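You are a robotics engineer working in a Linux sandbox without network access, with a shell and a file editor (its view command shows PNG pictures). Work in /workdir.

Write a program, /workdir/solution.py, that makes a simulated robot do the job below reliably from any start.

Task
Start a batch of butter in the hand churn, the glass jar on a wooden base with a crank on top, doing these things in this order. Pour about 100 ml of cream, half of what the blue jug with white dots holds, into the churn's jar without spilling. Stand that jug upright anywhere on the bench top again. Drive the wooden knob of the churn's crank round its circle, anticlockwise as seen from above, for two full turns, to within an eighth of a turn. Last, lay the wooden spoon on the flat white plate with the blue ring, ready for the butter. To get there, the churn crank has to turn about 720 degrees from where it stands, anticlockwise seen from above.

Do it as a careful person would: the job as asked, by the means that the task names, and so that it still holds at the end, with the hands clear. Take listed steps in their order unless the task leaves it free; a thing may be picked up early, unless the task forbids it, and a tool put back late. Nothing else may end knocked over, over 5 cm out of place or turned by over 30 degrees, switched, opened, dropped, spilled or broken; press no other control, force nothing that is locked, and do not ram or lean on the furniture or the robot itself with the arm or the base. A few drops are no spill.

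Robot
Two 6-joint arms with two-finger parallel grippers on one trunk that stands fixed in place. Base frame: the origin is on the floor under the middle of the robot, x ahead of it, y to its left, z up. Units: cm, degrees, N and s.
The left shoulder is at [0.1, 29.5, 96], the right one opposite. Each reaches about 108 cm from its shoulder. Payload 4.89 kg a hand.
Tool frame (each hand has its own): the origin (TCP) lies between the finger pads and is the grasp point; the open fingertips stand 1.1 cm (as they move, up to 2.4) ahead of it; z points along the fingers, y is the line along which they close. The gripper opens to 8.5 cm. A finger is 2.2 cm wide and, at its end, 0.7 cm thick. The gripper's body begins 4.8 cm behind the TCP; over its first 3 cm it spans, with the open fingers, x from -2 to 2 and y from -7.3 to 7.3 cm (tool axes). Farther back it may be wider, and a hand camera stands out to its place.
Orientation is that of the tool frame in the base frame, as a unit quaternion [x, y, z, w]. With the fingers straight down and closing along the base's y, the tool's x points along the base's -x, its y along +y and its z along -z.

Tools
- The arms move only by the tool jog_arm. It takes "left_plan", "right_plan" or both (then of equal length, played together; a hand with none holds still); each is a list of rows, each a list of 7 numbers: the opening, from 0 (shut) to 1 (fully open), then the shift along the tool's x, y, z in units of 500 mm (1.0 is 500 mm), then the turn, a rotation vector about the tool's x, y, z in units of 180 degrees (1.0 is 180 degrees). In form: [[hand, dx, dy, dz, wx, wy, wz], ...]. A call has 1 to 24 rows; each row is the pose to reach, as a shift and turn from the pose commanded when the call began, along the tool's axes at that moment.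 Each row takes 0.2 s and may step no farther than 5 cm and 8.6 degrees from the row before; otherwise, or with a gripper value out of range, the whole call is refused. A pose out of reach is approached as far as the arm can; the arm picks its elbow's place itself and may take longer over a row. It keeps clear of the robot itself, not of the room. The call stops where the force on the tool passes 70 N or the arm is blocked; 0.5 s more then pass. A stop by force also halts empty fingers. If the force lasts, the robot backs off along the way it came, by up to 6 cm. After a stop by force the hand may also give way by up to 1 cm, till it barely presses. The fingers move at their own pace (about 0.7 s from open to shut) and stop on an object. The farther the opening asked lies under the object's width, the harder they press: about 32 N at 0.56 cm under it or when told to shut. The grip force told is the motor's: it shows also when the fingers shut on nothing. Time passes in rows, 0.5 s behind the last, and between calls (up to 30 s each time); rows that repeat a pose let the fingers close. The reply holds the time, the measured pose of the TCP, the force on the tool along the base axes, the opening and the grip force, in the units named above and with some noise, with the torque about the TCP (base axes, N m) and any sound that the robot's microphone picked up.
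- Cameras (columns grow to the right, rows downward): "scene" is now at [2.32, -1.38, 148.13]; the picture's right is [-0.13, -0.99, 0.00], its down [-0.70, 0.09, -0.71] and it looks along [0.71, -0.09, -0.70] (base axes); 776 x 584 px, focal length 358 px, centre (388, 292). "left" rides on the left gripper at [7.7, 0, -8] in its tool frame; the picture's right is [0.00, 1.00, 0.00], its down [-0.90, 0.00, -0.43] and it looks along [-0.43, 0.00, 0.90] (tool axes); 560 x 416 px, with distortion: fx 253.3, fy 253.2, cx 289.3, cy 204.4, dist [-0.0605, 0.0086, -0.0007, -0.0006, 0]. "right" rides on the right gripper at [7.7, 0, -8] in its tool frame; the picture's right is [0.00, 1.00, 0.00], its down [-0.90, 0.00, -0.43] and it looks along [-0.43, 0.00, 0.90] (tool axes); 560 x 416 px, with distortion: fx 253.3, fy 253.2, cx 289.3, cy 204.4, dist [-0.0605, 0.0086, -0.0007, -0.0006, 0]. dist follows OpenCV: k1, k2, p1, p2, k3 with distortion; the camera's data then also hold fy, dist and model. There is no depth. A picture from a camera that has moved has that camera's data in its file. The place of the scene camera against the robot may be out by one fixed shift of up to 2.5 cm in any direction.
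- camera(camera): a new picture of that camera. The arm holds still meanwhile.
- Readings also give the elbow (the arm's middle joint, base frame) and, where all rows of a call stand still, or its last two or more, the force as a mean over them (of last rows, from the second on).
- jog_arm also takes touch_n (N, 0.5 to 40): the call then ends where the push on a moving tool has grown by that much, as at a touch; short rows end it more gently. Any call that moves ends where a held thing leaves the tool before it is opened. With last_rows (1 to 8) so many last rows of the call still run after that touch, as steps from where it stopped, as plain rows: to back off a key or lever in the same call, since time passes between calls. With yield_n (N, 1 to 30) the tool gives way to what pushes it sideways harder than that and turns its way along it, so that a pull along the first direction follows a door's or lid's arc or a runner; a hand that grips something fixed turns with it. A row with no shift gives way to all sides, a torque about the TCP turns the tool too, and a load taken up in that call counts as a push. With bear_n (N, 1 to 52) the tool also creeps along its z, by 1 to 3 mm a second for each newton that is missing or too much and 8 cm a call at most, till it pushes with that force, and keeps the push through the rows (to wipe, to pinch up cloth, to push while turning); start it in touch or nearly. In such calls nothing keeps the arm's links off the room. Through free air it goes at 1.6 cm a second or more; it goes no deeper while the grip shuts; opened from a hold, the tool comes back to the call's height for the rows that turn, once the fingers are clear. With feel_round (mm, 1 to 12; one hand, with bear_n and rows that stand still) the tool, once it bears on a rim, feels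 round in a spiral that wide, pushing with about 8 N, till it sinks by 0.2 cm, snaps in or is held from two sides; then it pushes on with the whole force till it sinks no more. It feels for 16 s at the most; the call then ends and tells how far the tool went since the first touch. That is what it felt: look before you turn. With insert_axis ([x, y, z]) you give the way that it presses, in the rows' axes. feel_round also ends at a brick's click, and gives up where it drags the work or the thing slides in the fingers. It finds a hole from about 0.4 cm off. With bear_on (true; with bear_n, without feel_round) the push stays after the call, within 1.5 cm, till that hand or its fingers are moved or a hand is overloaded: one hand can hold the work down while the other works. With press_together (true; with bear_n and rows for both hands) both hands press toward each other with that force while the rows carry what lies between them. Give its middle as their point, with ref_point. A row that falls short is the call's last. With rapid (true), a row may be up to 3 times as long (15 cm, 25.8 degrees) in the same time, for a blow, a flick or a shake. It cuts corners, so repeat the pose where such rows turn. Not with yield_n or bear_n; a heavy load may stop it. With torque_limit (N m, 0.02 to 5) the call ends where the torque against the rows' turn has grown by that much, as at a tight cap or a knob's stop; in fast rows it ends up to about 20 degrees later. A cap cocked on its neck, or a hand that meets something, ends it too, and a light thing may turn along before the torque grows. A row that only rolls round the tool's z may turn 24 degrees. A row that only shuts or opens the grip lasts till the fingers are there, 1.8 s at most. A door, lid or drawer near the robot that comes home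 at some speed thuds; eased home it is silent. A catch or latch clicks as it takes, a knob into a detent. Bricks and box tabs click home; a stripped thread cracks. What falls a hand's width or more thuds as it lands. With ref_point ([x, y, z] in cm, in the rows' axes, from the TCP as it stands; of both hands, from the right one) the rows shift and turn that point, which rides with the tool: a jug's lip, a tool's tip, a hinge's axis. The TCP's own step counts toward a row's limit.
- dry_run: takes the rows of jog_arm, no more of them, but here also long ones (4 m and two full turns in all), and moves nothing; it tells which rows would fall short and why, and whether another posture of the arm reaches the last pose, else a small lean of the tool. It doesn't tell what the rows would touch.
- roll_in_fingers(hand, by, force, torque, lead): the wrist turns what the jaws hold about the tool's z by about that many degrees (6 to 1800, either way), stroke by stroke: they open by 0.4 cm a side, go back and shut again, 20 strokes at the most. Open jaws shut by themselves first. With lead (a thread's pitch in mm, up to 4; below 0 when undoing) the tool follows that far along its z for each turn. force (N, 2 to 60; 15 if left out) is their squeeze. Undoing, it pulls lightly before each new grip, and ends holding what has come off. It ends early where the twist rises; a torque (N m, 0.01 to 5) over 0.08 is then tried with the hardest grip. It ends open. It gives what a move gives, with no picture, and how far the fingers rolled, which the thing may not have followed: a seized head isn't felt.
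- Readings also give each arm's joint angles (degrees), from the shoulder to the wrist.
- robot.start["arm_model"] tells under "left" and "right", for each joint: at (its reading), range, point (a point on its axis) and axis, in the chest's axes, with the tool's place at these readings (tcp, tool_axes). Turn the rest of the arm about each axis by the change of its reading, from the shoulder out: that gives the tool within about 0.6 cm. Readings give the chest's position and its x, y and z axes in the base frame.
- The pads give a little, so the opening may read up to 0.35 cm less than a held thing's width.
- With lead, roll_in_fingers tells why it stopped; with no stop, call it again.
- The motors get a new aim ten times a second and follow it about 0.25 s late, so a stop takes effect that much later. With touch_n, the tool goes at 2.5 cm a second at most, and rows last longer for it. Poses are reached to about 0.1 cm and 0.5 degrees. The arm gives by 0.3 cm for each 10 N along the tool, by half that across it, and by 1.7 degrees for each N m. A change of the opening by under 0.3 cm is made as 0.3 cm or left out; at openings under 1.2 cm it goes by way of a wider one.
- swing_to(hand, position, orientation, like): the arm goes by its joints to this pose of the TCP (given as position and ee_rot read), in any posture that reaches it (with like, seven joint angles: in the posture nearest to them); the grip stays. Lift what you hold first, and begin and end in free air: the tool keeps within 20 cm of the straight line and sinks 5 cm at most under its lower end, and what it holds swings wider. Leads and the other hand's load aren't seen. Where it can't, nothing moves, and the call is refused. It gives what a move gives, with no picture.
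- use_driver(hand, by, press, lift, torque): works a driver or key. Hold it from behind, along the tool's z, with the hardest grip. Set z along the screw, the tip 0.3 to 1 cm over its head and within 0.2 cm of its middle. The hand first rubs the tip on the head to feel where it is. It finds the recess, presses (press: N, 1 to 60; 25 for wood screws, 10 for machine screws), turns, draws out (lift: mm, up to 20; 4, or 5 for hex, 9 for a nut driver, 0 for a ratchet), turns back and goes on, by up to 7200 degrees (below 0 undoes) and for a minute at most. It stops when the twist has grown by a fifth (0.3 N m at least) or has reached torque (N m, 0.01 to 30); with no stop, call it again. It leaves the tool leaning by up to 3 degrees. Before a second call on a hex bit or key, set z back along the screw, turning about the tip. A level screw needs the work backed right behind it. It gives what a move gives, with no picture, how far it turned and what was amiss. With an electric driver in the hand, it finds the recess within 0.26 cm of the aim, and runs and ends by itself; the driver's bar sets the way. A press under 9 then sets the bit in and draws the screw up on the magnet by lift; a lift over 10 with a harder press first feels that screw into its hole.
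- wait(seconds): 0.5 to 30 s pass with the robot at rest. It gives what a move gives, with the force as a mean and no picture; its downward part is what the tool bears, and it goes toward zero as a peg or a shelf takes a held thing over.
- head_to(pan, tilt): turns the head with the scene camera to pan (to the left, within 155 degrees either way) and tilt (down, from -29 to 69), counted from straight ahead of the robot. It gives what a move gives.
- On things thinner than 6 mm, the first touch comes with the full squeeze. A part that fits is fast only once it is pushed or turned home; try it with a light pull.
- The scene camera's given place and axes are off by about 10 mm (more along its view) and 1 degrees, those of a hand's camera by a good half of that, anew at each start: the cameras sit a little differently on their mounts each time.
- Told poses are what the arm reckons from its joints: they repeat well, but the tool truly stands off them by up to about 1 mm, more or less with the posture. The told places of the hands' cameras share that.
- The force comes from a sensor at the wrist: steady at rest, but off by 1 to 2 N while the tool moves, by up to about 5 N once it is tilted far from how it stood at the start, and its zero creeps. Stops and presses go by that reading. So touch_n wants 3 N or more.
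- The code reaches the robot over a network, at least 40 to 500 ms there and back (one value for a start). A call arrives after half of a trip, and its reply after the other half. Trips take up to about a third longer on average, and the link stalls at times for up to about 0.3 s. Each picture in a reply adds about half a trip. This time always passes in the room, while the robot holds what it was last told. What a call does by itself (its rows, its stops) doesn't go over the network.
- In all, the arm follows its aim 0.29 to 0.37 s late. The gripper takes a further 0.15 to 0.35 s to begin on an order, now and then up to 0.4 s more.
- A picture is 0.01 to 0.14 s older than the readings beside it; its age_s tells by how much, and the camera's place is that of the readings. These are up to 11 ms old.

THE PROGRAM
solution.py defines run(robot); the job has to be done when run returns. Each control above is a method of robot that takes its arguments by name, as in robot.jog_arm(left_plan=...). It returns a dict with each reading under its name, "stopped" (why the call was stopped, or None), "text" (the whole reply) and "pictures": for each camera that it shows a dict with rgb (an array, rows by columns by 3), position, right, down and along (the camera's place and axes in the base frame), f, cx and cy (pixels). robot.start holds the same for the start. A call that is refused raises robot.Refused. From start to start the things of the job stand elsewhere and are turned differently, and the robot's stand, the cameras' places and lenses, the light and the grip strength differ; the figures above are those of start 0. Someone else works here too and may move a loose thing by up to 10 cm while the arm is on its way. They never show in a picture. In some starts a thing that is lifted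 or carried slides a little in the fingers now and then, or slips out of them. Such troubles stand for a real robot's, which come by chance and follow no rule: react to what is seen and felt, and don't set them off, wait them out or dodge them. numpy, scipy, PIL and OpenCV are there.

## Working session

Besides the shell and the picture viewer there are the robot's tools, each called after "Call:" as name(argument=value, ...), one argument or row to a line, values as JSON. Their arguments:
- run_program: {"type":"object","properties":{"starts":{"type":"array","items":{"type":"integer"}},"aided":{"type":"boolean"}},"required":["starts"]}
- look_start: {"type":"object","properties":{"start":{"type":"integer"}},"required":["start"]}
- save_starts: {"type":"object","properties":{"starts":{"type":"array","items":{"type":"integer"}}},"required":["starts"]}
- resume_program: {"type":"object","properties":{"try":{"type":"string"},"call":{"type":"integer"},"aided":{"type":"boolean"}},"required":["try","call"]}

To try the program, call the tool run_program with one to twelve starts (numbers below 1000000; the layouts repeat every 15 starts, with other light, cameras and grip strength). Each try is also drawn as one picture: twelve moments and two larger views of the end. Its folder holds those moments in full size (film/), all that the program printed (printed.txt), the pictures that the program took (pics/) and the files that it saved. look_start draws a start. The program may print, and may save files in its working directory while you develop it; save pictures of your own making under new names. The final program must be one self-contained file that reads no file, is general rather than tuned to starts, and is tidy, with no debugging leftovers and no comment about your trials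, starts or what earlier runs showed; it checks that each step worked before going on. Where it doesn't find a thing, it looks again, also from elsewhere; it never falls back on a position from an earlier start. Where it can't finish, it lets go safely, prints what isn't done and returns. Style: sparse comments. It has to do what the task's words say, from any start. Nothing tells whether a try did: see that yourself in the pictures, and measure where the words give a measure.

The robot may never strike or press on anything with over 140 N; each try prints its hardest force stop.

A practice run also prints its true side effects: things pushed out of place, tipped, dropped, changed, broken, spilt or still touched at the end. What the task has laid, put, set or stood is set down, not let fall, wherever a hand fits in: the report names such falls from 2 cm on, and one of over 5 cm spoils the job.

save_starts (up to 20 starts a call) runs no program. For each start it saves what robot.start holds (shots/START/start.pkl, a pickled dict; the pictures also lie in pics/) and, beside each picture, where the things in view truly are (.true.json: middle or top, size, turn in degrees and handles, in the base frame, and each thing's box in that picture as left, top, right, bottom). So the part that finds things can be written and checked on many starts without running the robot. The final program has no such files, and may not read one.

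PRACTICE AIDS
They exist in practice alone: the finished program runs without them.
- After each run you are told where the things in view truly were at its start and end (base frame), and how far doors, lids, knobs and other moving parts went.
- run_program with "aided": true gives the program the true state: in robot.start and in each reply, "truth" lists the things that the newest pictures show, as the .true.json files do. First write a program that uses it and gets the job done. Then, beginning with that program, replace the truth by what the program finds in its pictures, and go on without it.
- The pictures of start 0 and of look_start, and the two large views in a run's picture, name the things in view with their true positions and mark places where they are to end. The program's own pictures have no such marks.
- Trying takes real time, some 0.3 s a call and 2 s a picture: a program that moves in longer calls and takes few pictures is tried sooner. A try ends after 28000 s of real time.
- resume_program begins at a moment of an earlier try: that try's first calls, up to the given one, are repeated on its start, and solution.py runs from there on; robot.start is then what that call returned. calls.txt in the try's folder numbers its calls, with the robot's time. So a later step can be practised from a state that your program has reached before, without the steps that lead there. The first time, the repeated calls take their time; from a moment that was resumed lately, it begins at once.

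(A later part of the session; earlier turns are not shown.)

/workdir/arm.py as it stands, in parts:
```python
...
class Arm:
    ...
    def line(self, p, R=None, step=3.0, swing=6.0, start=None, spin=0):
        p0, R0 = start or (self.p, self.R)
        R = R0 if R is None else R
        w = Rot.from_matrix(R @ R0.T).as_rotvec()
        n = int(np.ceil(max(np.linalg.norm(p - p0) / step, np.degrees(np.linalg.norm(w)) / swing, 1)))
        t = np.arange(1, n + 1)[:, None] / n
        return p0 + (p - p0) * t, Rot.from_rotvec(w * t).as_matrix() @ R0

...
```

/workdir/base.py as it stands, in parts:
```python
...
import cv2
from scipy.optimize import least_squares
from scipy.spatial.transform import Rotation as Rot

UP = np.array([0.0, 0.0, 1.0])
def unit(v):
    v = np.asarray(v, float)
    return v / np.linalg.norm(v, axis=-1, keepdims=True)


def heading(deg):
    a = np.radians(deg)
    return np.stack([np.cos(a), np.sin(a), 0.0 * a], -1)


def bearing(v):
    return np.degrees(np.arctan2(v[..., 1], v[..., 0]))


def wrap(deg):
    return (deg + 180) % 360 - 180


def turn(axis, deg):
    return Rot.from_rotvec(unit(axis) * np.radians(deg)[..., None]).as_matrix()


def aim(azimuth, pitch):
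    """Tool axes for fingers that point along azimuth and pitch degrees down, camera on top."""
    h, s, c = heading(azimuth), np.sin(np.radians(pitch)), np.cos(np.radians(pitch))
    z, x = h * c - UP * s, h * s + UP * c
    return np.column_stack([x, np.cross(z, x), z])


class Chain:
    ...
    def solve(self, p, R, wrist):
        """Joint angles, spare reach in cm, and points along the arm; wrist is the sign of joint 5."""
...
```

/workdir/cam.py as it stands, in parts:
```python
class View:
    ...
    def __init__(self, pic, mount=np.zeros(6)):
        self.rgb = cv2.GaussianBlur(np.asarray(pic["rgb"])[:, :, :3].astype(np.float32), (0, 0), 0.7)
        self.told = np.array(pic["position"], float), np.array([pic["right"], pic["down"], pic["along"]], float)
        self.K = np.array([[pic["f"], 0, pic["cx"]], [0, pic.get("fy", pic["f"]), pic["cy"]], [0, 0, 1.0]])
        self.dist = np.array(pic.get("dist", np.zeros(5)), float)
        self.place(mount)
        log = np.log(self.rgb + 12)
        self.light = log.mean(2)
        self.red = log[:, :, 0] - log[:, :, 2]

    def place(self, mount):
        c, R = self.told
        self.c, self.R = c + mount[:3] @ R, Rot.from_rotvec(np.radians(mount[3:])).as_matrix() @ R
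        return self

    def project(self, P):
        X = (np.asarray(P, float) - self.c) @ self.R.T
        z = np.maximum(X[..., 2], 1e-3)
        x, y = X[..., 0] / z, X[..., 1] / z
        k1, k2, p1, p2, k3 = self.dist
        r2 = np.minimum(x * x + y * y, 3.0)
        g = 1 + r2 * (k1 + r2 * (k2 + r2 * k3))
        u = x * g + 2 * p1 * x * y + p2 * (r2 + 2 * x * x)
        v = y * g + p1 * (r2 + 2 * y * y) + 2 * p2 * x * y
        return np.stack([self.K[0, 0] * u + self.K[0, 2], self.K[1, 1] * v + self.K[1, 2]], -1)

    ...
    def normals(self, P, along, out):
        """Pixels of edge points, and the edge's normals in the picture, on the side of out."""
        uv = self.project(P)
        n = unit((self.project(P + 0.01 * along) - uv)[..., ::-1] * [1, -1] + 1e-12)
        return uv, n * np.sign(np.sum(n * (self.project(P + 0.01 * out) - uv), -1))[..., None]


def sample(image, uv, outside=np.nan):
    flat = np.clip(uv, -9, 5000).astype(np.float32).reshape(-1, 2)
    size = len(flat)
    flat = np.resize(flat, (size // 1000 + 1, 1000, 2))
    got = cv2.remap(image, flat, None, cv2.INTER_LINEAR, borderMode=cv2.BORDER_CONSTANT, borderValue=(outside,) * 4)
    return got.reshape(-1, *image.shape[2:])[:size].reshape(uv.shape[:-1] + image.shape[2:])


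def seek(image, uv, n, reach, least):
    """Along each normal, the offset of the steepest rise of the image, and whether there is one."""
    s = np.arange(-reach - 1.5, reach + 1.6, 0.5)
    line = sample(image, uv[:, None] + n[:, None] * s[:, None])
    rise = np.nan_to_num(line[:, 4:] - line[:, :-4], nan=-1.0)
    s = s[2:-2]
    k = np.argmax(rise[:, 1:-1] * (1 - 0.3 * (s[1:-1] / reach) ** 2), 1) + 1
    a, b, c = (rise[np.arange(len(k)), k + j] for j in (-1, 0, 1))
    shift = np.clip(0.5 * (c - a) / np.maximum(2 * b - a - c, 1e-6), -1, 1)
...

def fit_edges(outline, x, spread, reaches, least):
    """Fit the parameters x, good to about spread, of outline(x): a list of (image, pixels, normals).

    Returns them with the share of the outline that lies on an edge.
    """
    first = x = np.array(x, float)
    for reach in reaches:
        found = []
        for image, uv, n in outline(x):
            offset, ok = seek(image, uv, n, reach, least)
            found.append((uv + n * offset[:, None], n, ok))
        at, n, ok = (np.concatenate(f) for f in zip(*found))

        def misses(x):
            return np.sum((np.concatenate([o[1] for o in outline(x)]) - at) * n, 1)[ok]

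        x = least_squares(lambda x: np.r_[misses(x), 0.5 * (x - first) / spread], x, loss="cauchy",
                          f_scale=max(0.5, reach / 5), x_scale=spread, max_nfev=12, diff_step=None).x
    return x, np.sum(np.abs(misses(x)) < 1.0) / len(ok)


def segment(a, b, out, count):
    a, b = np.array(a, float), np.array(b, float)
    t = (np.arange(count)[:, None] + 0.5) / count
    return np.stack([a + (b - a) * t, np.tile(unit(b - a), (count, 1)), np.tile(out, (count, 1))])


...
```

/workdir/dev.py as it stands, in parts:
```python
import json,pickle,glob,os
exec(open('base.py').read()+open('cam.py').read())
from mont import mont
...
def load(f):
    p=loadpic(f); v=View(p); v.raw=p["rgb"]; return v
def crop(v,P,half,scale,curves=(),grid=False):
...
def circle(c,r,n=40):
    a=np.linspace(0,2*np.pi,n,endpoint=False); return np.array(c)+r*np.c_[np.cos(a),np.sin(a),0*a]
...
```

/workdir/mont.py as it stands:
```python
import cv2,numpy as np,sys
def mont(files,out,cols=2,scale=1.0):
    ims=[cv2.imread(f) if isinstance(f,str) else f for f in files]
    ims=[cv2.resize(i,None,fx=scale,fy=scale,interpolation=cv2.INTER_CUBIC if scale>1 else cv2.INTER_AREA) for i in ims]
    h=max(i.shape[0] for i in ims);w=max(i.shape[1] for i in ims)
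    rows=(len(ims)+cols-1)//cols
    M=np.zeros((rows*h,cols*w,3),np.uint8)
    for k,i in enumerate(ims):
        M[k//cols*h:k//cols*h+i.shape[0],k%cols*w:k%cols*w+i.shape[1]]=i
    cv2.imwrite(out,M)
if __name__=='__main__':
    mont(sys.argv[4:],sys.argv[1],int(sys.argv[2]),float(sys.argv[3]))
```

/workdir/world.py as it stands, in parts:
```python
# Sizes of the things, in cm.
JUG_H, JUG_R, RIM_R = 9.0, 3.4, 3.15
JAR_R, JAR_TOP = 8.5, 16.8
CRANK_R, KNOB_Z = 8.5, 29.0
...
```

View /workdir/v/a.png

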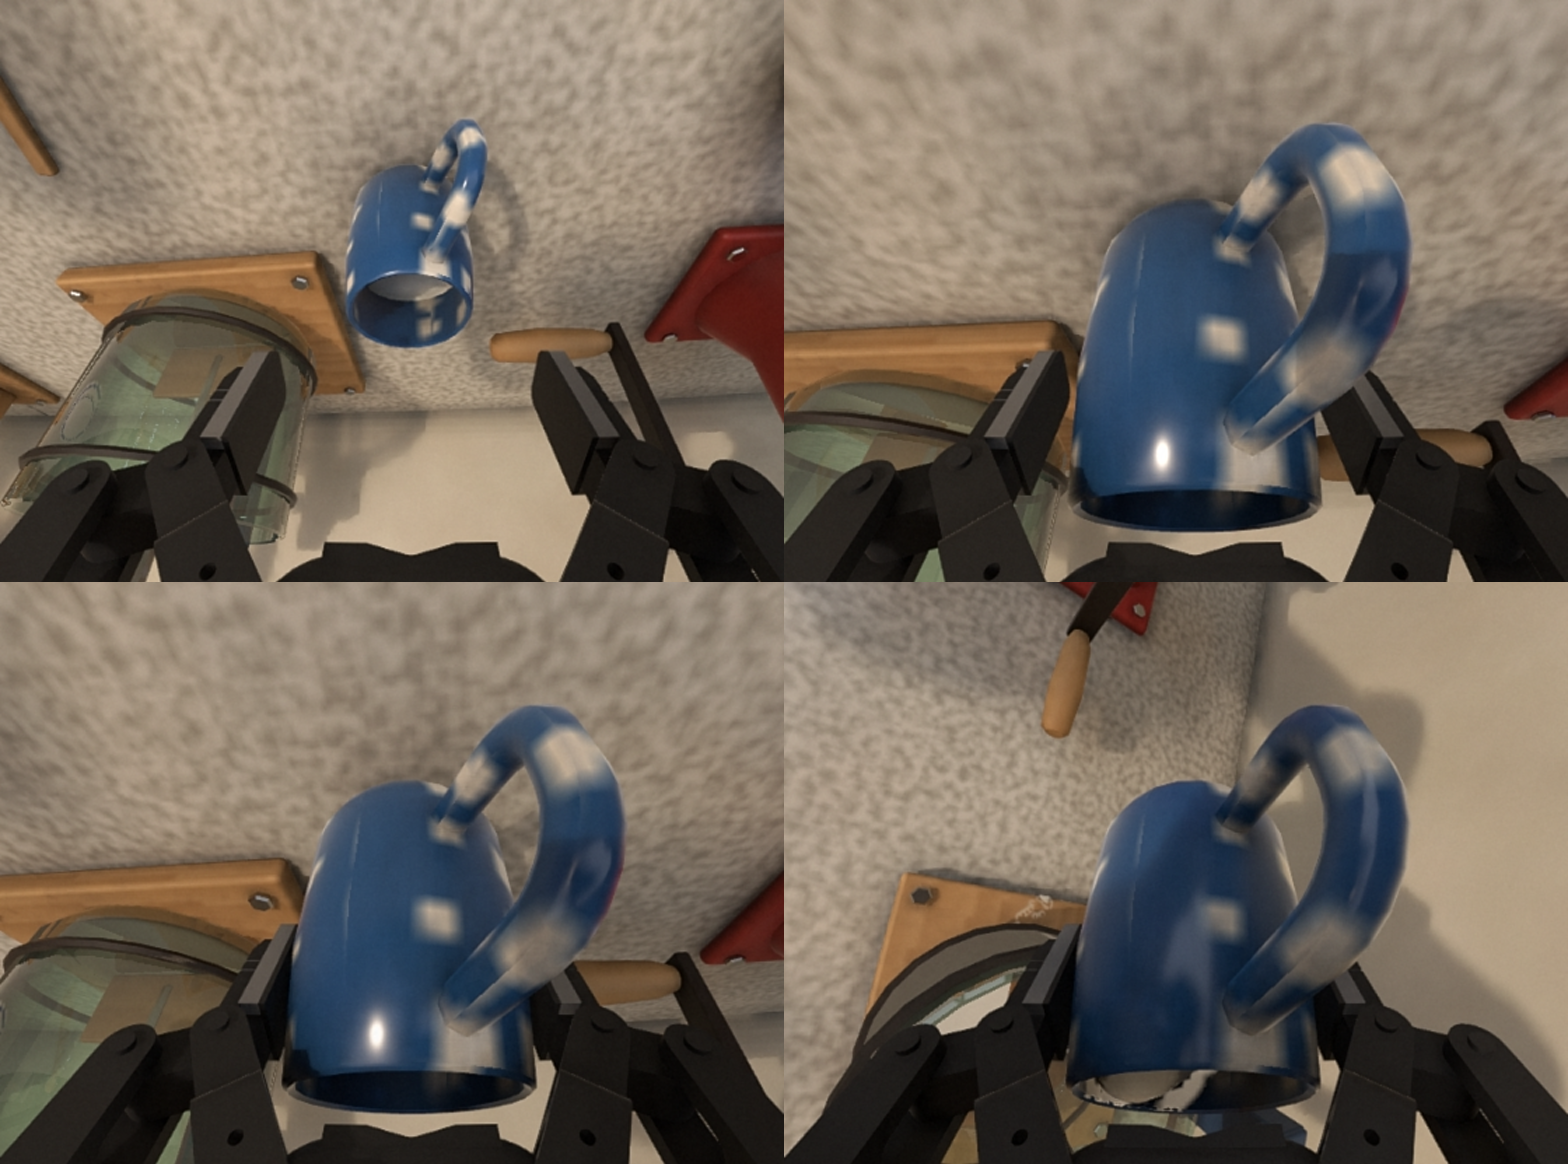

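```bash
cd /workdir && python - <<'E'
s=open('cam.py').read()
s=s.replace('''    def project(self, P):''','''    def within(self, origin, axes=np.eye(3)):
        """The same view, in the frame of a thing."""
        other = copy.copy(self)
        other.c, other.R = (self.c - origin) @ axes, self.R @ axes
        return other

    def project(self, P):''')
s=s.replace('''def sample(''','''    def silhouette(self, points, count):
        """Pixels round the outline of a convex body, and their outward normals."""
        uv = self.project(points)
        hull = uv[cv2.convexHull(uv.astype(np.float32), returnPoints=False)[:, 0]]
        hull = np.roll(hull, -np.argmin(hull[:, 0]), 0)
        run = np.r_[0, np.cumsum(np.linalg.norm(np.roll(hull, -1, 0) - hull, axis=1))]
        ...

def sample(''') if False else s
s=s.replace('''[..., None]


def sample(''','''[..., None]

    def silhouette(self, points, count):
        """Pixels round the outline of a convex body, and their outward normals."""
        uv = self.project(points)
        hull = uv[cv2.convexHull(uv.astype(np.float32), returnPoints=False)[:, 0]]
        middle = uv.mean(0)
        a = np.arctan2(*(hull - middle).T)
        at = np.arange(count)[:, None] * 2 * np.pi / count + [-0.02, 0, 0.02]
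        edge = np.stack([np.interp(at, a, hull[:, k], period=2 * np.pi) for k in (0, 1)], -1)
        return edge[:, 1], unit((edge[:, 2] - edge[:, 0])[:, ::-1] * [-1, 1] + 1e-12)

    def arc(self, z, r, middle, span, count, sign):
        """Pixels and normals of a level arc round the origin; middle 0 is the side near the camera."""
        h = heading(bearing(self.c) + middle + np.linspace(-span, span, count))
        return self.normals(r * h + UP * z, np.cross(UP, h), sign * h)


def sample(''')
open('cam.py','w').write(s)
s=open('base.py').read()
if 'import copy' not in s: s='import copy\n\n'+s
s=s.replace('''def aim(''','''def lathe(z, r, count=36):
    """Points on a round, upright body with radius r at height z."""
    ring = heading(np.arange(count) * 360 / count)
    return (np.reshape(r, (-1, 1, 1)) * ring + np.reshape(z, (-1, 1, 1)) * UP).reshape(-1, 3)


def aim(''') if 'lathe' not in s else s
open('base.py','w').write(s)
E
cat >> dev.py <<'E'
def draw(v,O,P=None,half=None,scale=2):
    if P is None: x0=y0=0; size=(v.raw.shape[1]*scale,v.raw.shape[0]*scale)
    else:
        u,w=v.project(P); x0,y0=int(u-half),int(w-half); size=(2*half*scale,)*2
    M=np.array([[scale,0,-x0*scale],[0,scale,-y0*scale]],float)
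    im=cv2.warpAffine(np.ascontiguousarray(v.raw[:,:,::-1]),M,size,flags=cv2.INTER_CUBIC)
    for o in O:
        for p,n in zip(o[1],o[2]):
            a=(p-[x0,y0])*scale
            if np.abs(a).max()>1e4: continue
            cv2.circle(im,tuple(np.round(a).astype(int).tolist()),1,(0,255,255),-1)
            cv2.line(im,tuple(np.round(a+3*n).astype(int).tolist()),tuple(np.round(a+6*n).astype(int).tolist()),(0,255,0),1)
    return im
E
cat > t.py <<'E'
from dev import *
M=pickle.load(open('mounts.pkl','rb'))
vs=[load(f'runs/005_start0/pics/{n}_left').place(M[0,'left'][0]) for n in ('004','006','008','015')]
Z=np.array([0,1,2.5,4.5,6.5,9]); zz=np.array([0,.5,1,1.7,2.5,3.5,4.5,5.5,6.5,7.7,9])
from scipy.interpolate import PchipInterpolator as PI
def outl(x):
    body=lathe(zz,PI(Z,x[3:9])(zz)); out=[]
    for v in vs:
        w=v.within(x[:3])
        out.append((v.red if v is not vs[3] or 1 else v.light,*w.silhouette(body,80)))
        if v is not vs[3]: out.append((v.red,*w.arc(9,x[9],0,50,20,-1)))
        else: out.append((-v.light,*w.arc(9,x[8]-0.05,0,50,20,-1)))
    return out
x,q=fit_edges(outl,[81,27.95,80,2.9,3.2,3.35,3.4,3.3,3.07,2.82],np.array([.5,.5,.1,.3,.3,.3,.3,.3,.3,.3]),(6,3,2,2),0.08)
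print(x,q)
O=outl(x)
mont([draw(v,O[2*k:2*k+2],x[:3]+UP*5.5,h,s) for k,(v,h,s) in enumerate(zip(vs,(70,70,88,175),(5,5,4,2)))],'v/a.png',2)
E
python t.py
```

```text
[80.83 27.98 80.03  3.03  3.01  3.23  3.35  3.34  3.1   2.76] 0.5875
```

View /workdir/v/a.png

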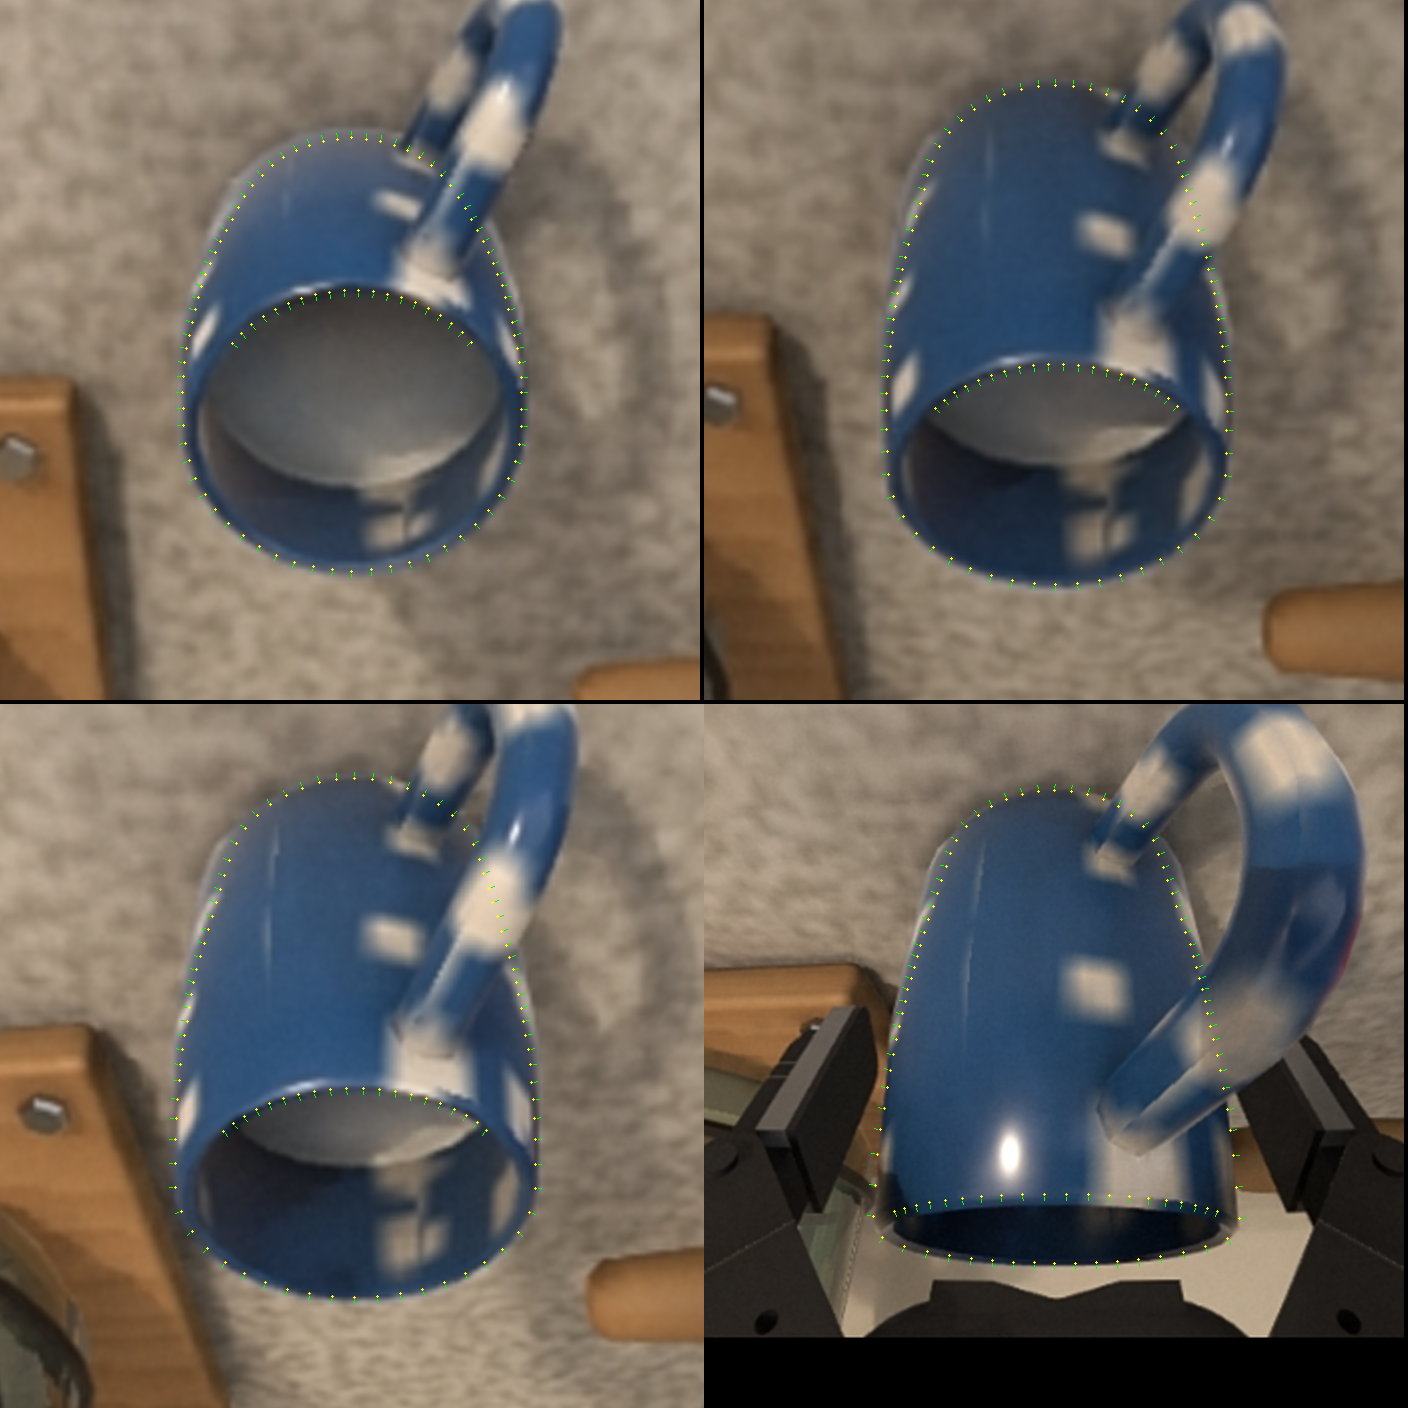

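```bash
cd /workdir && cat > t.py <<'E'
from dev import *
M=pickle.load(open('mounts.pkl','rb'))
def rect(v,c,yaw,z,hx,hy,res=0.03):
    a,b=np.meshgrid(np.arange(-hx,hx,res),np.arange(-hy,hy,res))
    P=np.array([*c[:2],z])+a[...,None]*heading(yaw)+b[...,None]*heading(yaw+90)
    im=cv2.remap(np.ascontiguousarray(v.raw[:,:,::-1]),v.project(P).astype(np.float32),None,cv2.INTER_CUBIC)
    for k in range(-int(hx),int(hx)+1): cv2.line(im,(int((k+hx)/res),0),(int((k+hx)/res),14 if k%5==0 else 6),(0,255,0),1)
    for k in range(-int(hy),int(hy)+1): cv2.line(im,(0,int((k+hy)/res)),(14 if k%5==0 else 6,int((k+hy)/res)),(0,255,0),1)
    return im
ims=[]
for f in ['runs/005_start0/pics/004_left','runs/005_start0/pics/006_left','runs/005_start0/pics/000_left']:
    v=load(f).place(M[0,'left'][0]); ims.append(rect(v,[63.1,8],169,80.5,15,4))
for s in (7,3,4,5,9):
    v=load(f'shots/{s}/pics/000_left').place(M[s,'left'][0]); T={t['name']:t for t in json.load(open(f'shots/{s}/pics/000_left.true.json'))['things']}
    t=T['butter spoon']; ims.append(rect(v,t['centre'],t['yaw'],80.5,15,4))
v=load('runs/005_start0/pics/092_left').place(M[0,'left'][0]); 
for y in (0,90): ims.append(rect(v,[75.3,-22.1],y,82,15,4))
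mont(ims,'v/a.png',2,0.8)
E
python t.py
```

```text
(no output)
```

View /workdir/v/a.png

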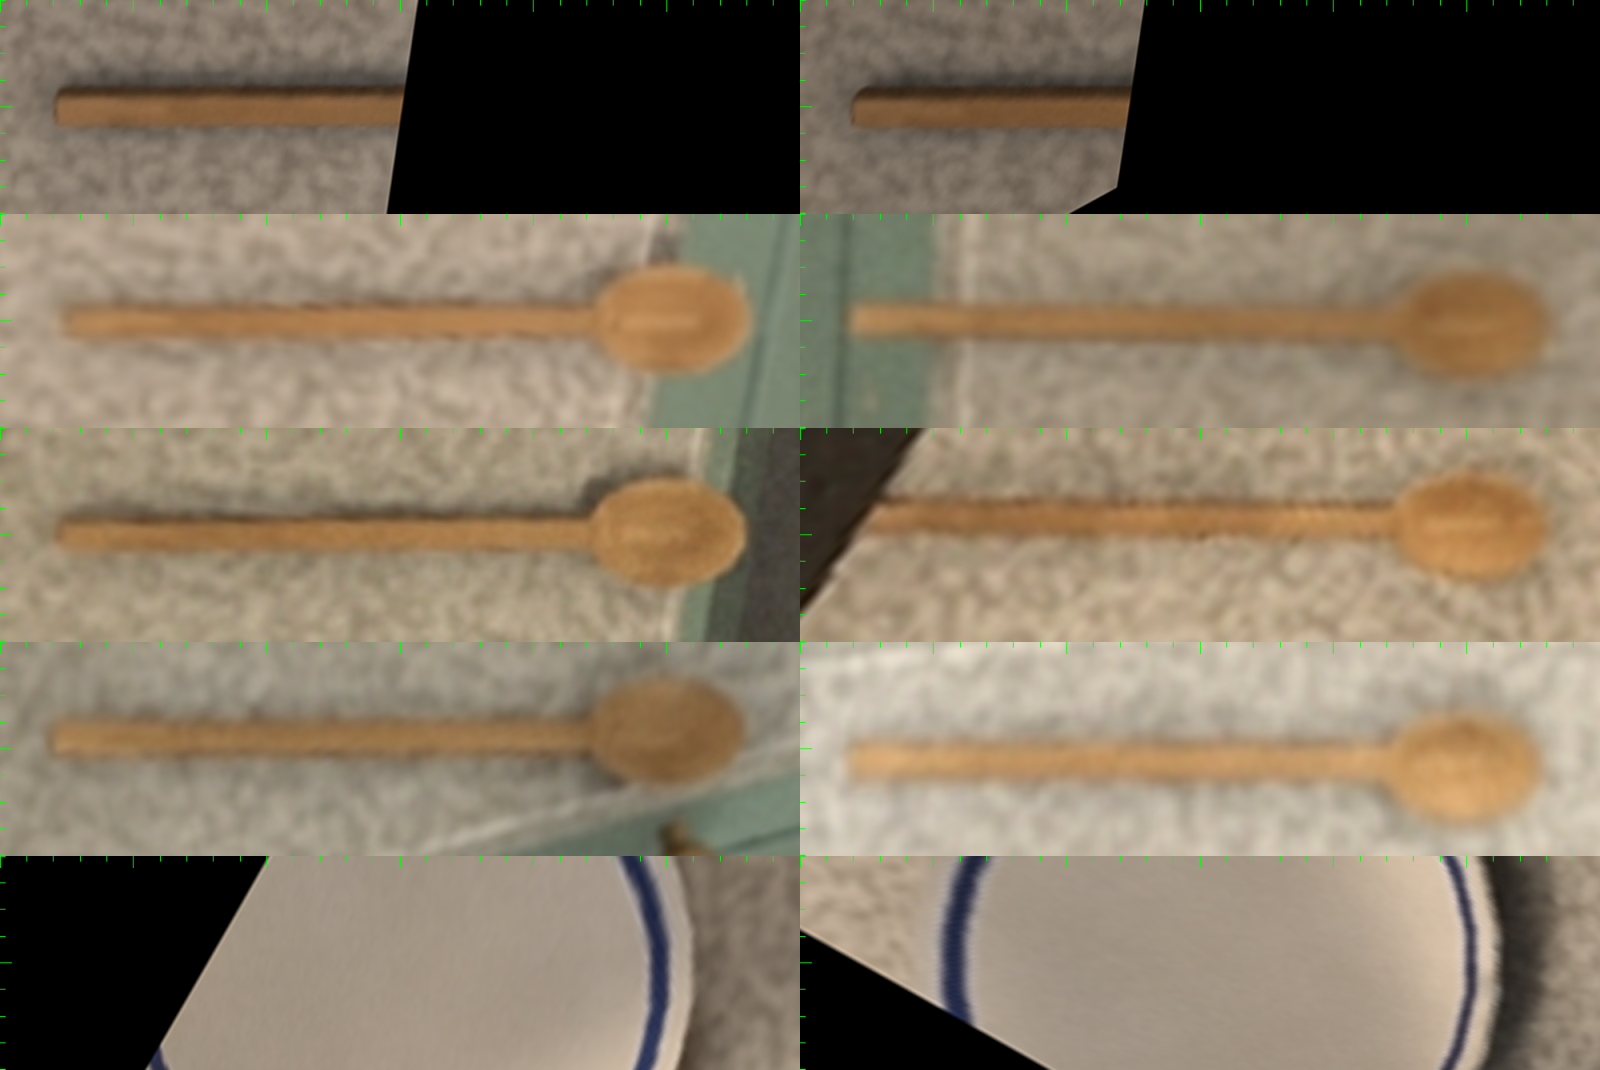

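```bash
cd /workdir && cat > see.py <<'E'


CELL = 0.4
GRID = np.stack(np.meshgrid(np.arange(30, 125, CELL), np.arange(-70, 75, CELL), 0.0, indexing="ij"), -1)[:, :, 0]
JUG_Z, JUG_RS = np.array([[0, 1, 2.5, 4.5, 6.5, 9], [2.9, 3.15, 3.3, 3.38, 3.32, RIM_R]])
JUG = lathe(JUG_Z, JUG_RS)
JUG_LOOP = np.array([(4.3, 7.6), (5.8, 7.8), (7.2, 7.3), (7.9, 6.0), (7.7, 4.4), (6.6, 3.2), (5.0, 2.6)])
KNOB = lathe(KNOB_Z + np.linspace(-3.8, 3.2, 9), 1.3 - 0.5 * (np.linspace(-3.8, 3.2, 9) / 3.5) ** 2, 24)
HUB = lathe([22.4, 25.4], [1.4, 1.4])
BOWL = lathe([0.35, 0.7], [1, 1]) * [2.9, 2.1, 1] + [10.1, 0, 0]
STEM = np.array([(x, y, z) for x in (-13, 7.5) for y in (-0.57, 0.57) for z in (0.05, 0.75)])


def ring(r, first=0, last=360):
    return r * heading(np.linspace(first, last, int(r * (last - first) / 25), endpoint=False))


def match(view, image, z, *parts):
    """For each place on the bench, the weighted mean of the image at points around it, at height z."""
    key = id(image), z
    if key not in view.charts:
        view.charts[key] = image, sample(image, view.project(GRID + z * UP), 0)
    half = int(max(np.abs(points).max() for points, _ in parts) / CELL) + 2
    kernel = np.zeros((2 * half + 1,) * 2, np.float32)
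    for points, weight in parts:
        np.add.at(kernel, tuple(np.round(points[:, :2] / CELL).astype(int).T + half), weight / len(points))
    return cv2.filter2D(view.charts[key][1], -1, kernel, borderType=cv2.BORDER_CONSTANT)


def dark_lines(image):
    return np.clip(cv2.morphologyEx(image, cv2.MORPH_BLACKHAT, np.ones((9, 9), np.uint8)) / 0.4, 0, 1)


def spot_churn(view, z):
    dark, front = dark_lines(view.light), np.array([(-7.8, y, 0) for y in np.r_[-10:-4:0.5, 4.5:10.5:0.5]])
    hoop = match(view, dark, z + 14.5, (ring(8.6), 1), (ring(7.2), -0.3), (ring(10), -0.3))
    board = match(view, view.wood, z + 1.8, (front, 1), (front - [3.5, 0, 0], -1))
    return [(0, np.sqrt(np.clip(hoop, 0, 1) * np.clip(board, 0, 1)))]


def spot_jug(view, z):
    disc = np.vstack([ring(r) for r in (1, 2, 2.8)])
    body = sum(match(view, view.blue, z + h, (disc, 1)) for h in (1.5, 4.5, 7.5)) / 3
    return [(0, body - match(view, view.blue, z + 4.5, (ring(8), 1)))]


def spot_plate(view, z):
    line = dark_lines(view.light + view.red)
    return [(0, match(view, line, z + 1.8, (ring(9.7), 1), (np.vstack([ring(r) for r in (3, 6, 8.2)]), -1)))]


def spot_spoon(view, z):
    line = np.outer(np.arange(-12.6, 7, 0.4), [1, 0, 0])
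    bowl = np.vstack([ring(r) for r in (1, 1.6)]) * [1.4, 1, 1] + [10.1, 0, 0]
    beside = np.vstack([line[:-2] + [0, 1.8, 0], line[:-2] - [0, 1.8, 0]])
    beyond = np.vstack([ring(3.1, -120, 120) * [1.3, 1, 1] + [10.1, 0, 0], line[:6] - [3, 0, 0]])
    parts = (line, 0.65), (bowl, 0.35), (beside, -0.9), (beyond, -0.4)
    return [(a, match(view, view.wood, z + 0.5, *[(p @ turn(UP, a).T, w) for p, w in parts])) for a in np.arange(0, 360, 4.0)]


def churn_edges(view):
    found = [(view.light, *view.arc(z, r, middle, span, count, sign)) for z, r, middle, span, count, sign in (
        (14, 8.65, 0, 65, 26, 1), (15, 8.55, 0, 65, 26, -1), (4, 8.65, 0, 55, 12, 1), (15, 8.6, 180, 55, 12, 1))]
    board = [segment((-8.6, -10, 0.1), (-8.6, 10, 0.1), (1, 0, 0), 20)]
    for s in (-1, 1):
        z = 0.1 if s * view.c[1] > 11 else 1.7
        board.append(segment((-8, 10.9 * s, z), (-3, 10.9 * s, z), (0, -s, 0), 8))
    found.append((view.red, *view.normals(*np.concatenate(board, 1))))
    return found + [(view.light, *view.silhouette(HUB, 16))]


def jug_edges(view):
    found = [(view.red, *view.silhouette(JUG, 60))]
    if view.c[2] > JUG_H + 0.6 * np.hypot(*view.c[:2]):
        found.append((view.red, *view.arc(JUG_H, RIM_R - 0.28, 0, 55, 16, -1)))
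    return found


def plate_edges(view):
    image = view.light
    return [(image, *view.arc(z, r, 0, 176, 45, sign)) for z, r, sign in ((1.63, 9.35, -1), (1.92, 10.0, 1))]


def spoon_edges(view):
    stem = [segment((-13, -0.3, 0.4), (-13, 0.3, 0.4), (1, 0, 0), 4)]
    for s in (-1, 1):
        z = 0.1 if s * view.c[1] > 0 else 0.7
        stem.append(segment((-12.5, 0.57 * s, z), (6.5, 0.57 * s, z), (0, -s, 0), 20))
    uv, n = view.silhouette(BOWL, 24)
    return [(view.red, *view.normals(*np.concatenate(stem, 1))), (view.red, uv, -n)]


def knob_edges(view):
    uv, n = view.silhouette(KNOB, 40)
    return [(view.red, uv, -n)]


KINDS = {"churn": (spot_churn, churn_edges), "jug": (spot_jug, jug_edges),
         "plate": (spot_plate, plate_edges), "spoon": (spot_spoon, spoon_edges)}


def refine(edges, views, at, angle, spread, reaches=(5, 3, 2)):
    """Place and turn of a thing from its edges in these views, and the share of the edges that were found."""
    def outline(x):
        return [e for view in views for e in edges(view.within(x[:3], turn(UP, x[3])))]

    x, share = fit_edges(outline, np.r_[at, angle], np.array(spread, float), reaches, 0.1)
    return x[:3], x[3], share


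def locate(name, view, z, allowed):
    """The best place for a thing in one view: (how sure, place, turn)."""
    spot, edges = KINDS[name]
    scores = spot(view, z)
    angle, score = max(scores, key=lambda s: s[1][allowed].max())
    k = np.argmax(score[allowed])
    at, angle, share = refine(edges, [view], GRID[allowed][k] + z * UP, angle, (1.5, 1.5, 0.05, 3))
    return score[allowed][k], share, at, angle


def handle_of(view, at):
    """The way the jug's handle points."""
    view = view.within(at)
    angles = np.arange(0, 360, 3.0)
    loop = np.stack([np.interp(np.arange(0, 6.1, 0.5), np.arange(7), k) for k in JUG_LOOP.T], 1)
    uv = view.project(heading(angles)[:, None] * loop[:, :1] + UP * loop[:, 1:])
    body = np.zeros(view.blue.shape, np.float32)
    cv2.fillConvexPoly(body, cv2.convexHull(view.project(JUG * [1.1, 1.1, 1]).astype(np.int32)), 1)
    score = sample((view.blue - 0.25) * (1 - body), uv, 0).sum(1)
    score = sum(np.roll(score, k) for k in range(-2, 3))
    return angles[np.argmax(score)]
E
python - <<'E'
s=open('/workdir/cam.py').read()
s=s.replace('''        self.red = log[:, :, 0] - log[:, :, 2]
''','''        self.red = log[:, :, 0] - log[:, :, 2]
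        tint = self.red - np.median(self.red[self.light > np.median(self.light)])
        self.wood, self.blue = np.clip((tint - 0.15) / 0.3, 0, 1), np.clip((-tint - 0.3) / 0.3, 0, 1)
''').replace('''        self.place(mount)
''','''        self.place(mount)
        self.charts = {}
''')
open('/workdir/cam.py','w').write(s)
s=open('/workdir/world.py').read()
s=s.replace('9.0, 3.4, 3.15','9.0, 3.4, 3.1')
open('/workdir/world.py','w').write(s)
s=open('/workdir/dev.py').read()
s=s.replace("open('cam.py').read())","open('cam.py').read()+open('world.py').read()+open('see.py').read())")
open('/workdir/dev.py','w').write(s)
E
cat > t.py <<'E'
from dev import *
import time,sys
M=pickle.load(open('mounts.pkl','rb'))
NM={'churn':'churn jar','jug':'coffee bean jug','plate':'plate','spoon':'butter spoon'}
res=[];t0=time.time()
for s in range(60):
    T={}
    for c in ('scene','left','right'): T.update({t['name']:t for t in json.load(open(f'shots/{s}/pics/000_{c}.true.json'))['things']})
    for c in ('scene','left','right'):
        v=load(f'shots/{s}/pics/000_{c}')
        if c!='scene': v.place(M[s,c][0])
        foot=np.array(T['churn jar']['centre'])
        for n in NM:
            t=T[NM[n]]; tr=np.array(t['centre']); yaw=t['yaw']
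            if n=='jug': tr=tr-2.6*heading(yaw)
            al=np.ones(GRID.shape[:2],bool) if n=='churn' else (GRID[...,0]>foot[0]-40)&(GRID[...,0]<foot[0]+16)
            sc,q,at,a=locate(n,v,80,al)
            if n=='jug': a=handle_of(v,at)
            res.append((s,c,n,sc,q,*(at-tr)[:2],wrap(a-yaw) if n in('jug','spoon') else a))
print(time.time()-t0)
pickle.dump(res,open('res.pkl','wb'))
E
cat > rep.py <<'E'
import pickle,numpy as np
np.set_printoptions(precision=2,suppress=True,linewidth=170)
res=pickle.load(open('res.pkl','rb'))
for n in ('churn','jug','plate','spoon'):
    for c in ('scene','left','right'):
        A=np.array([[r[0],*r[3:]] for r in res if r[1]==c and r[2]==n]); e=np.hypot(A[:,3],A[:,4]); g=(e<(6 if c=='scene' else 2))
        print(n,c,g.sum(),'score',np.percentile(A[g,1],[0,10,50]),'share',np.percentile(A[g,2],[0,10,50]),'mean',A[g,3:].mean(0),'sd',A[g,3:].std(0),'max',np.abs(A[g,3:]).max(0))
        if (~g).any(): print('    bad:',' '.join(f'{int(a[0])}:{a[1]:.2f}/{a[2]:.2f}' for a in A[~g][np.argsort(-A[~g,1]*A[~g,2])][:8]))
E
python t.py; python rep.py
```

```text
Traceback (most recent call last):
  File "/workdir/t.py", line 17, in <module>
    sc,q,at,a=locate(n,v,80,al)
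              ~~~~~~^^^^^^^^^^^
  File "<string>", line 417, in locate
  File "<string>", line 407, in refine
  File "<string>", line 207, in fit_edges
  File "<string>", line 207, in <lambda>
  File "<string>", line 205, in misses
ValueError: operands could not be broadcast together with shapes (60,2) (76,2) 
Traceback (most recent call last):
  File "/workdir/rep.py", line 3, in <module>
    res=pickle.load(open('res.pkl','rb'))
                    ~~~~^^^^^^^^^^^^^^^^
FileNotFoundError: [Errno 2] No such file or directory: 'res.pkl'
```

```bash
cd /workdir && python - <<'E'
s=open('/workdir/cam.py').read()
i=s.index('def fit_edges'); j=s.index('def segment')
s=s[:i]+'''def fit_edges(outline, x, spread, reaches, least):
    """Fit the parameters x, good to about spread, of outline(x): a list of (image, pixels, normals).

    Returns them with the share of the outline that lies on an edge.
    """
    first = x = np.array(x, float)
    for reach in reaches:
        parts = outline(x)
        offset, ok = (np.concatenate(f) for f in zip(*(seek(*part, reach, least) for part in parts)))
        uv, n = (np.concatenate([part[k] for part in parts]) for k in (1, 2))
        nudged = [np.concatenate([part[1] for part in outline(x + 0.02 * d)]) for d in np.diag(spread)]
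        J = np.sum((np.array(nudged) - uv) * n, -1).T / 0.02
        step, scale = np.zeros(len(x)), float(reach)
        for _ in range(10):
            w = ok / (1 + ((offset - J @ step) / scale) ** 2)
            step = np.linalg.solve(J.T * w @ J + 0.25 * np.eye(len(x)), J.T * w @ offset + 0.25 * (first - x) / spread)
            scale = max(0.5, reach / 5, 0.7 * scale)
        x = x + step * spread
    return x, np.mean(ok & (np.abs(offset - J @ step) < max(1.0, reach / 2)))


'''+s[j:]
open('/workdir/cam.py','w').write(s)
s=open('/workdir/see.py').read()
s=s.replace('''    found = [(view.red, *view.silhouette(JUG, 60))]
    if view.c[2] > JUG_H + 0.6 * np.hypot(*view.c[:2]):
        found.append((view.red, *view.arc(JUG_H, RIM_R - 0.28, 0, 55, 16, -1)))
    return found
''','''    return [(view.red, *view.silhouette(JUG, 60)), (view.red, *view.arc(JUG_H, RIM_R - 0.28, 0, 55, 16, -1))]
''')
open('/workdir/see.py','w').write(s)
s=open('/workdir/base.py').read().replace('from scipy.optimize import least_squares\n',''); open('/workdir/base.py','w').write(s)
E
python t.py; python rep.py
```

```text
80.5302619934082
churn scene 58 score [0.36 0.51 0.67] share [0.58 0.68 0.76] mean [1.26 0.31 1.65] sd [1.67 1.62 2.84] max [5.35 4.14 9.08]
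    bad: 30:0.48/0.64 47:0.43/0.68
churn left 60 score [0.56 0.71 0.76] share [0.66 0.73 0.82] mean [-0.11  0.09 -0.31] sd [0.41 0.14 0.5 ] max [1.32 0.46 1.31]
churn right 60 score [0.28 0.36 0.43] share [0.25 0.36 0.47] mean [-0.15  0.16  0.2 ] sd [0.47 0.23 0.75] max [1.12 0.84 2.17]
jug scene 59 score [0.5  0.59 0.68] share [0.21 0.64 0.78] mean [ 0.63  0.69 11.17] sd [ 1.65  1.56 72.93] max [  4.51   3.82 179.  ]
    bad: 30:0.70/0.71
jug left 60 score [0.35 0.43 0.58] share [0.5  0.66 0.76] mean [-0.23  0.08  7.65] sd [ 0.38  0.22 60.93] max [  1.16   0.52 178.  ]
jug right 52 score [0.31 0.56 0.66] share [0.26 0.5  0.64] mean [-0.16  0.19 29.06] sd [ 0.39  0.27 95.18] max [  1.09   0.93 177.  ]
    bad: 0:0.62/0.36 34:0.52/0.17 30:0.23/0.28 25:0.43/0.14 40:0.11/0.24 55:0.04/0.11 20:0.00/0.00 50:0.00/0.00
plate scene 59 score [0.42 0.48 0.67] share [0.32 0.37 0.59] mean [ 0.57 -0.27  0.  ] sd [1.52 1.78 0.  ] max [3.98 5.14 0.  ]
    bad: 47:0.43/0.43
plate left 59 score [0.33 0.41 0.7 ] share [0.44 0.54 0.8 ] mean [-0.21  0.21  0.  ] sd [0.33 0.19 0.  ] max [1.08 0.64 0.  ]
    bad: 9:0.29/0.18
plate right 60 score [0.51 0.68 0.91] share [0.51 0.76 0.99] mean [-0.22  0.1   0.  ] sd [0.39 0.11 0.  ] max [1.27 0.36 0.  ]
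spoon scene 60 score [0.73 0.84 0.92] share [0.78 0.81 0.85] mean [0.86 0.48 0.06] sd [1.58 1.61 0.74] max [4.98 4.3  2.02]
spoon left 59 score [0.7  0.83 0.91] share [0.72 0.84 0.91] mean [-0.05  0.04  0.19] sd [0.31 0.15 0.34] max [0.84 0.48 0.81]
    bad: 12:0.69/0.43
spoon right 60 score [0.52 0.73 0.91] share [0.51 0.76 0.87] mean [-0.08  0.08  0.18] sd [0.4  0.18 0.41] max [1.3  0.57 1.16]
```

```bash
cd /workdir && cat > t2.py <<'E'
from dev import *
M=pickle.load(open('mounts.pkl','rb'));res=pickle.load(open('res.pkl','rb'))
bad=[r for r in res if r[2]=='jug' and abs(r[7])>20 and np.hypot(r[5],r[6])<2 and r[1]!='scene']
print(len(bad),[(r[0],r[1],int(r[7])) for r in bad])
ims=[]
for r in bad[:12]:
    s,c=r[:2]; v=load(f'shots/{s}/pics/000_{c}').place(M[s,c][0])
    T={t['name']:t for t in json.load(open(f'shots/{s}/pics/000_scene.true.json'))['things']}; t=T['coffee bean jug']
    at=np.array([*t['centre'][:2],80])-2.6*heading(t['yaw'])+[r[5],r[6],0]
    ims.append(crop(v,at+UP*5,40,4,[at+heading(t['yaw'])*JUG_LOOP[:,:1]+UP*JUG_LOOP[:,1:]]))
mont(ims,'v/a.png',4)
E
python t2.py
```

```text
36 [(1, 'right', 160), (4, 'right', 158), (5, 'left', 156), (5, 'right', 171), (6, 'right', -139), (11, 'right', 171), (13, 'left', -169), (13, 'right', -151), (14, 'right', 31), (16, 'left', 133), (16, 'right', 157), (19, 'right', 161), (20, 'left', 150), (21, 'right', 53), (26, 'right', 177), (28, 'left', -175), (28, 'right', -148), (30, 'left', 40), (31, 'left', 130), (31, 'right', 169), (35, 'left', 156), (35, 'right', 174), (38, 'left', 63), (41, 'right', 176), (43, 'left', -178), (43, 'right', -154), (44, 'right', 31), (46, 'right', 169), (47, 'right', 145), (50, 'left', 153), (51, 'right', 59), (53, 'right', 87), (54, 'right', -159), (56, 'right', 177), (58, 'right',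 -145), (59, 'right', -47)]
```

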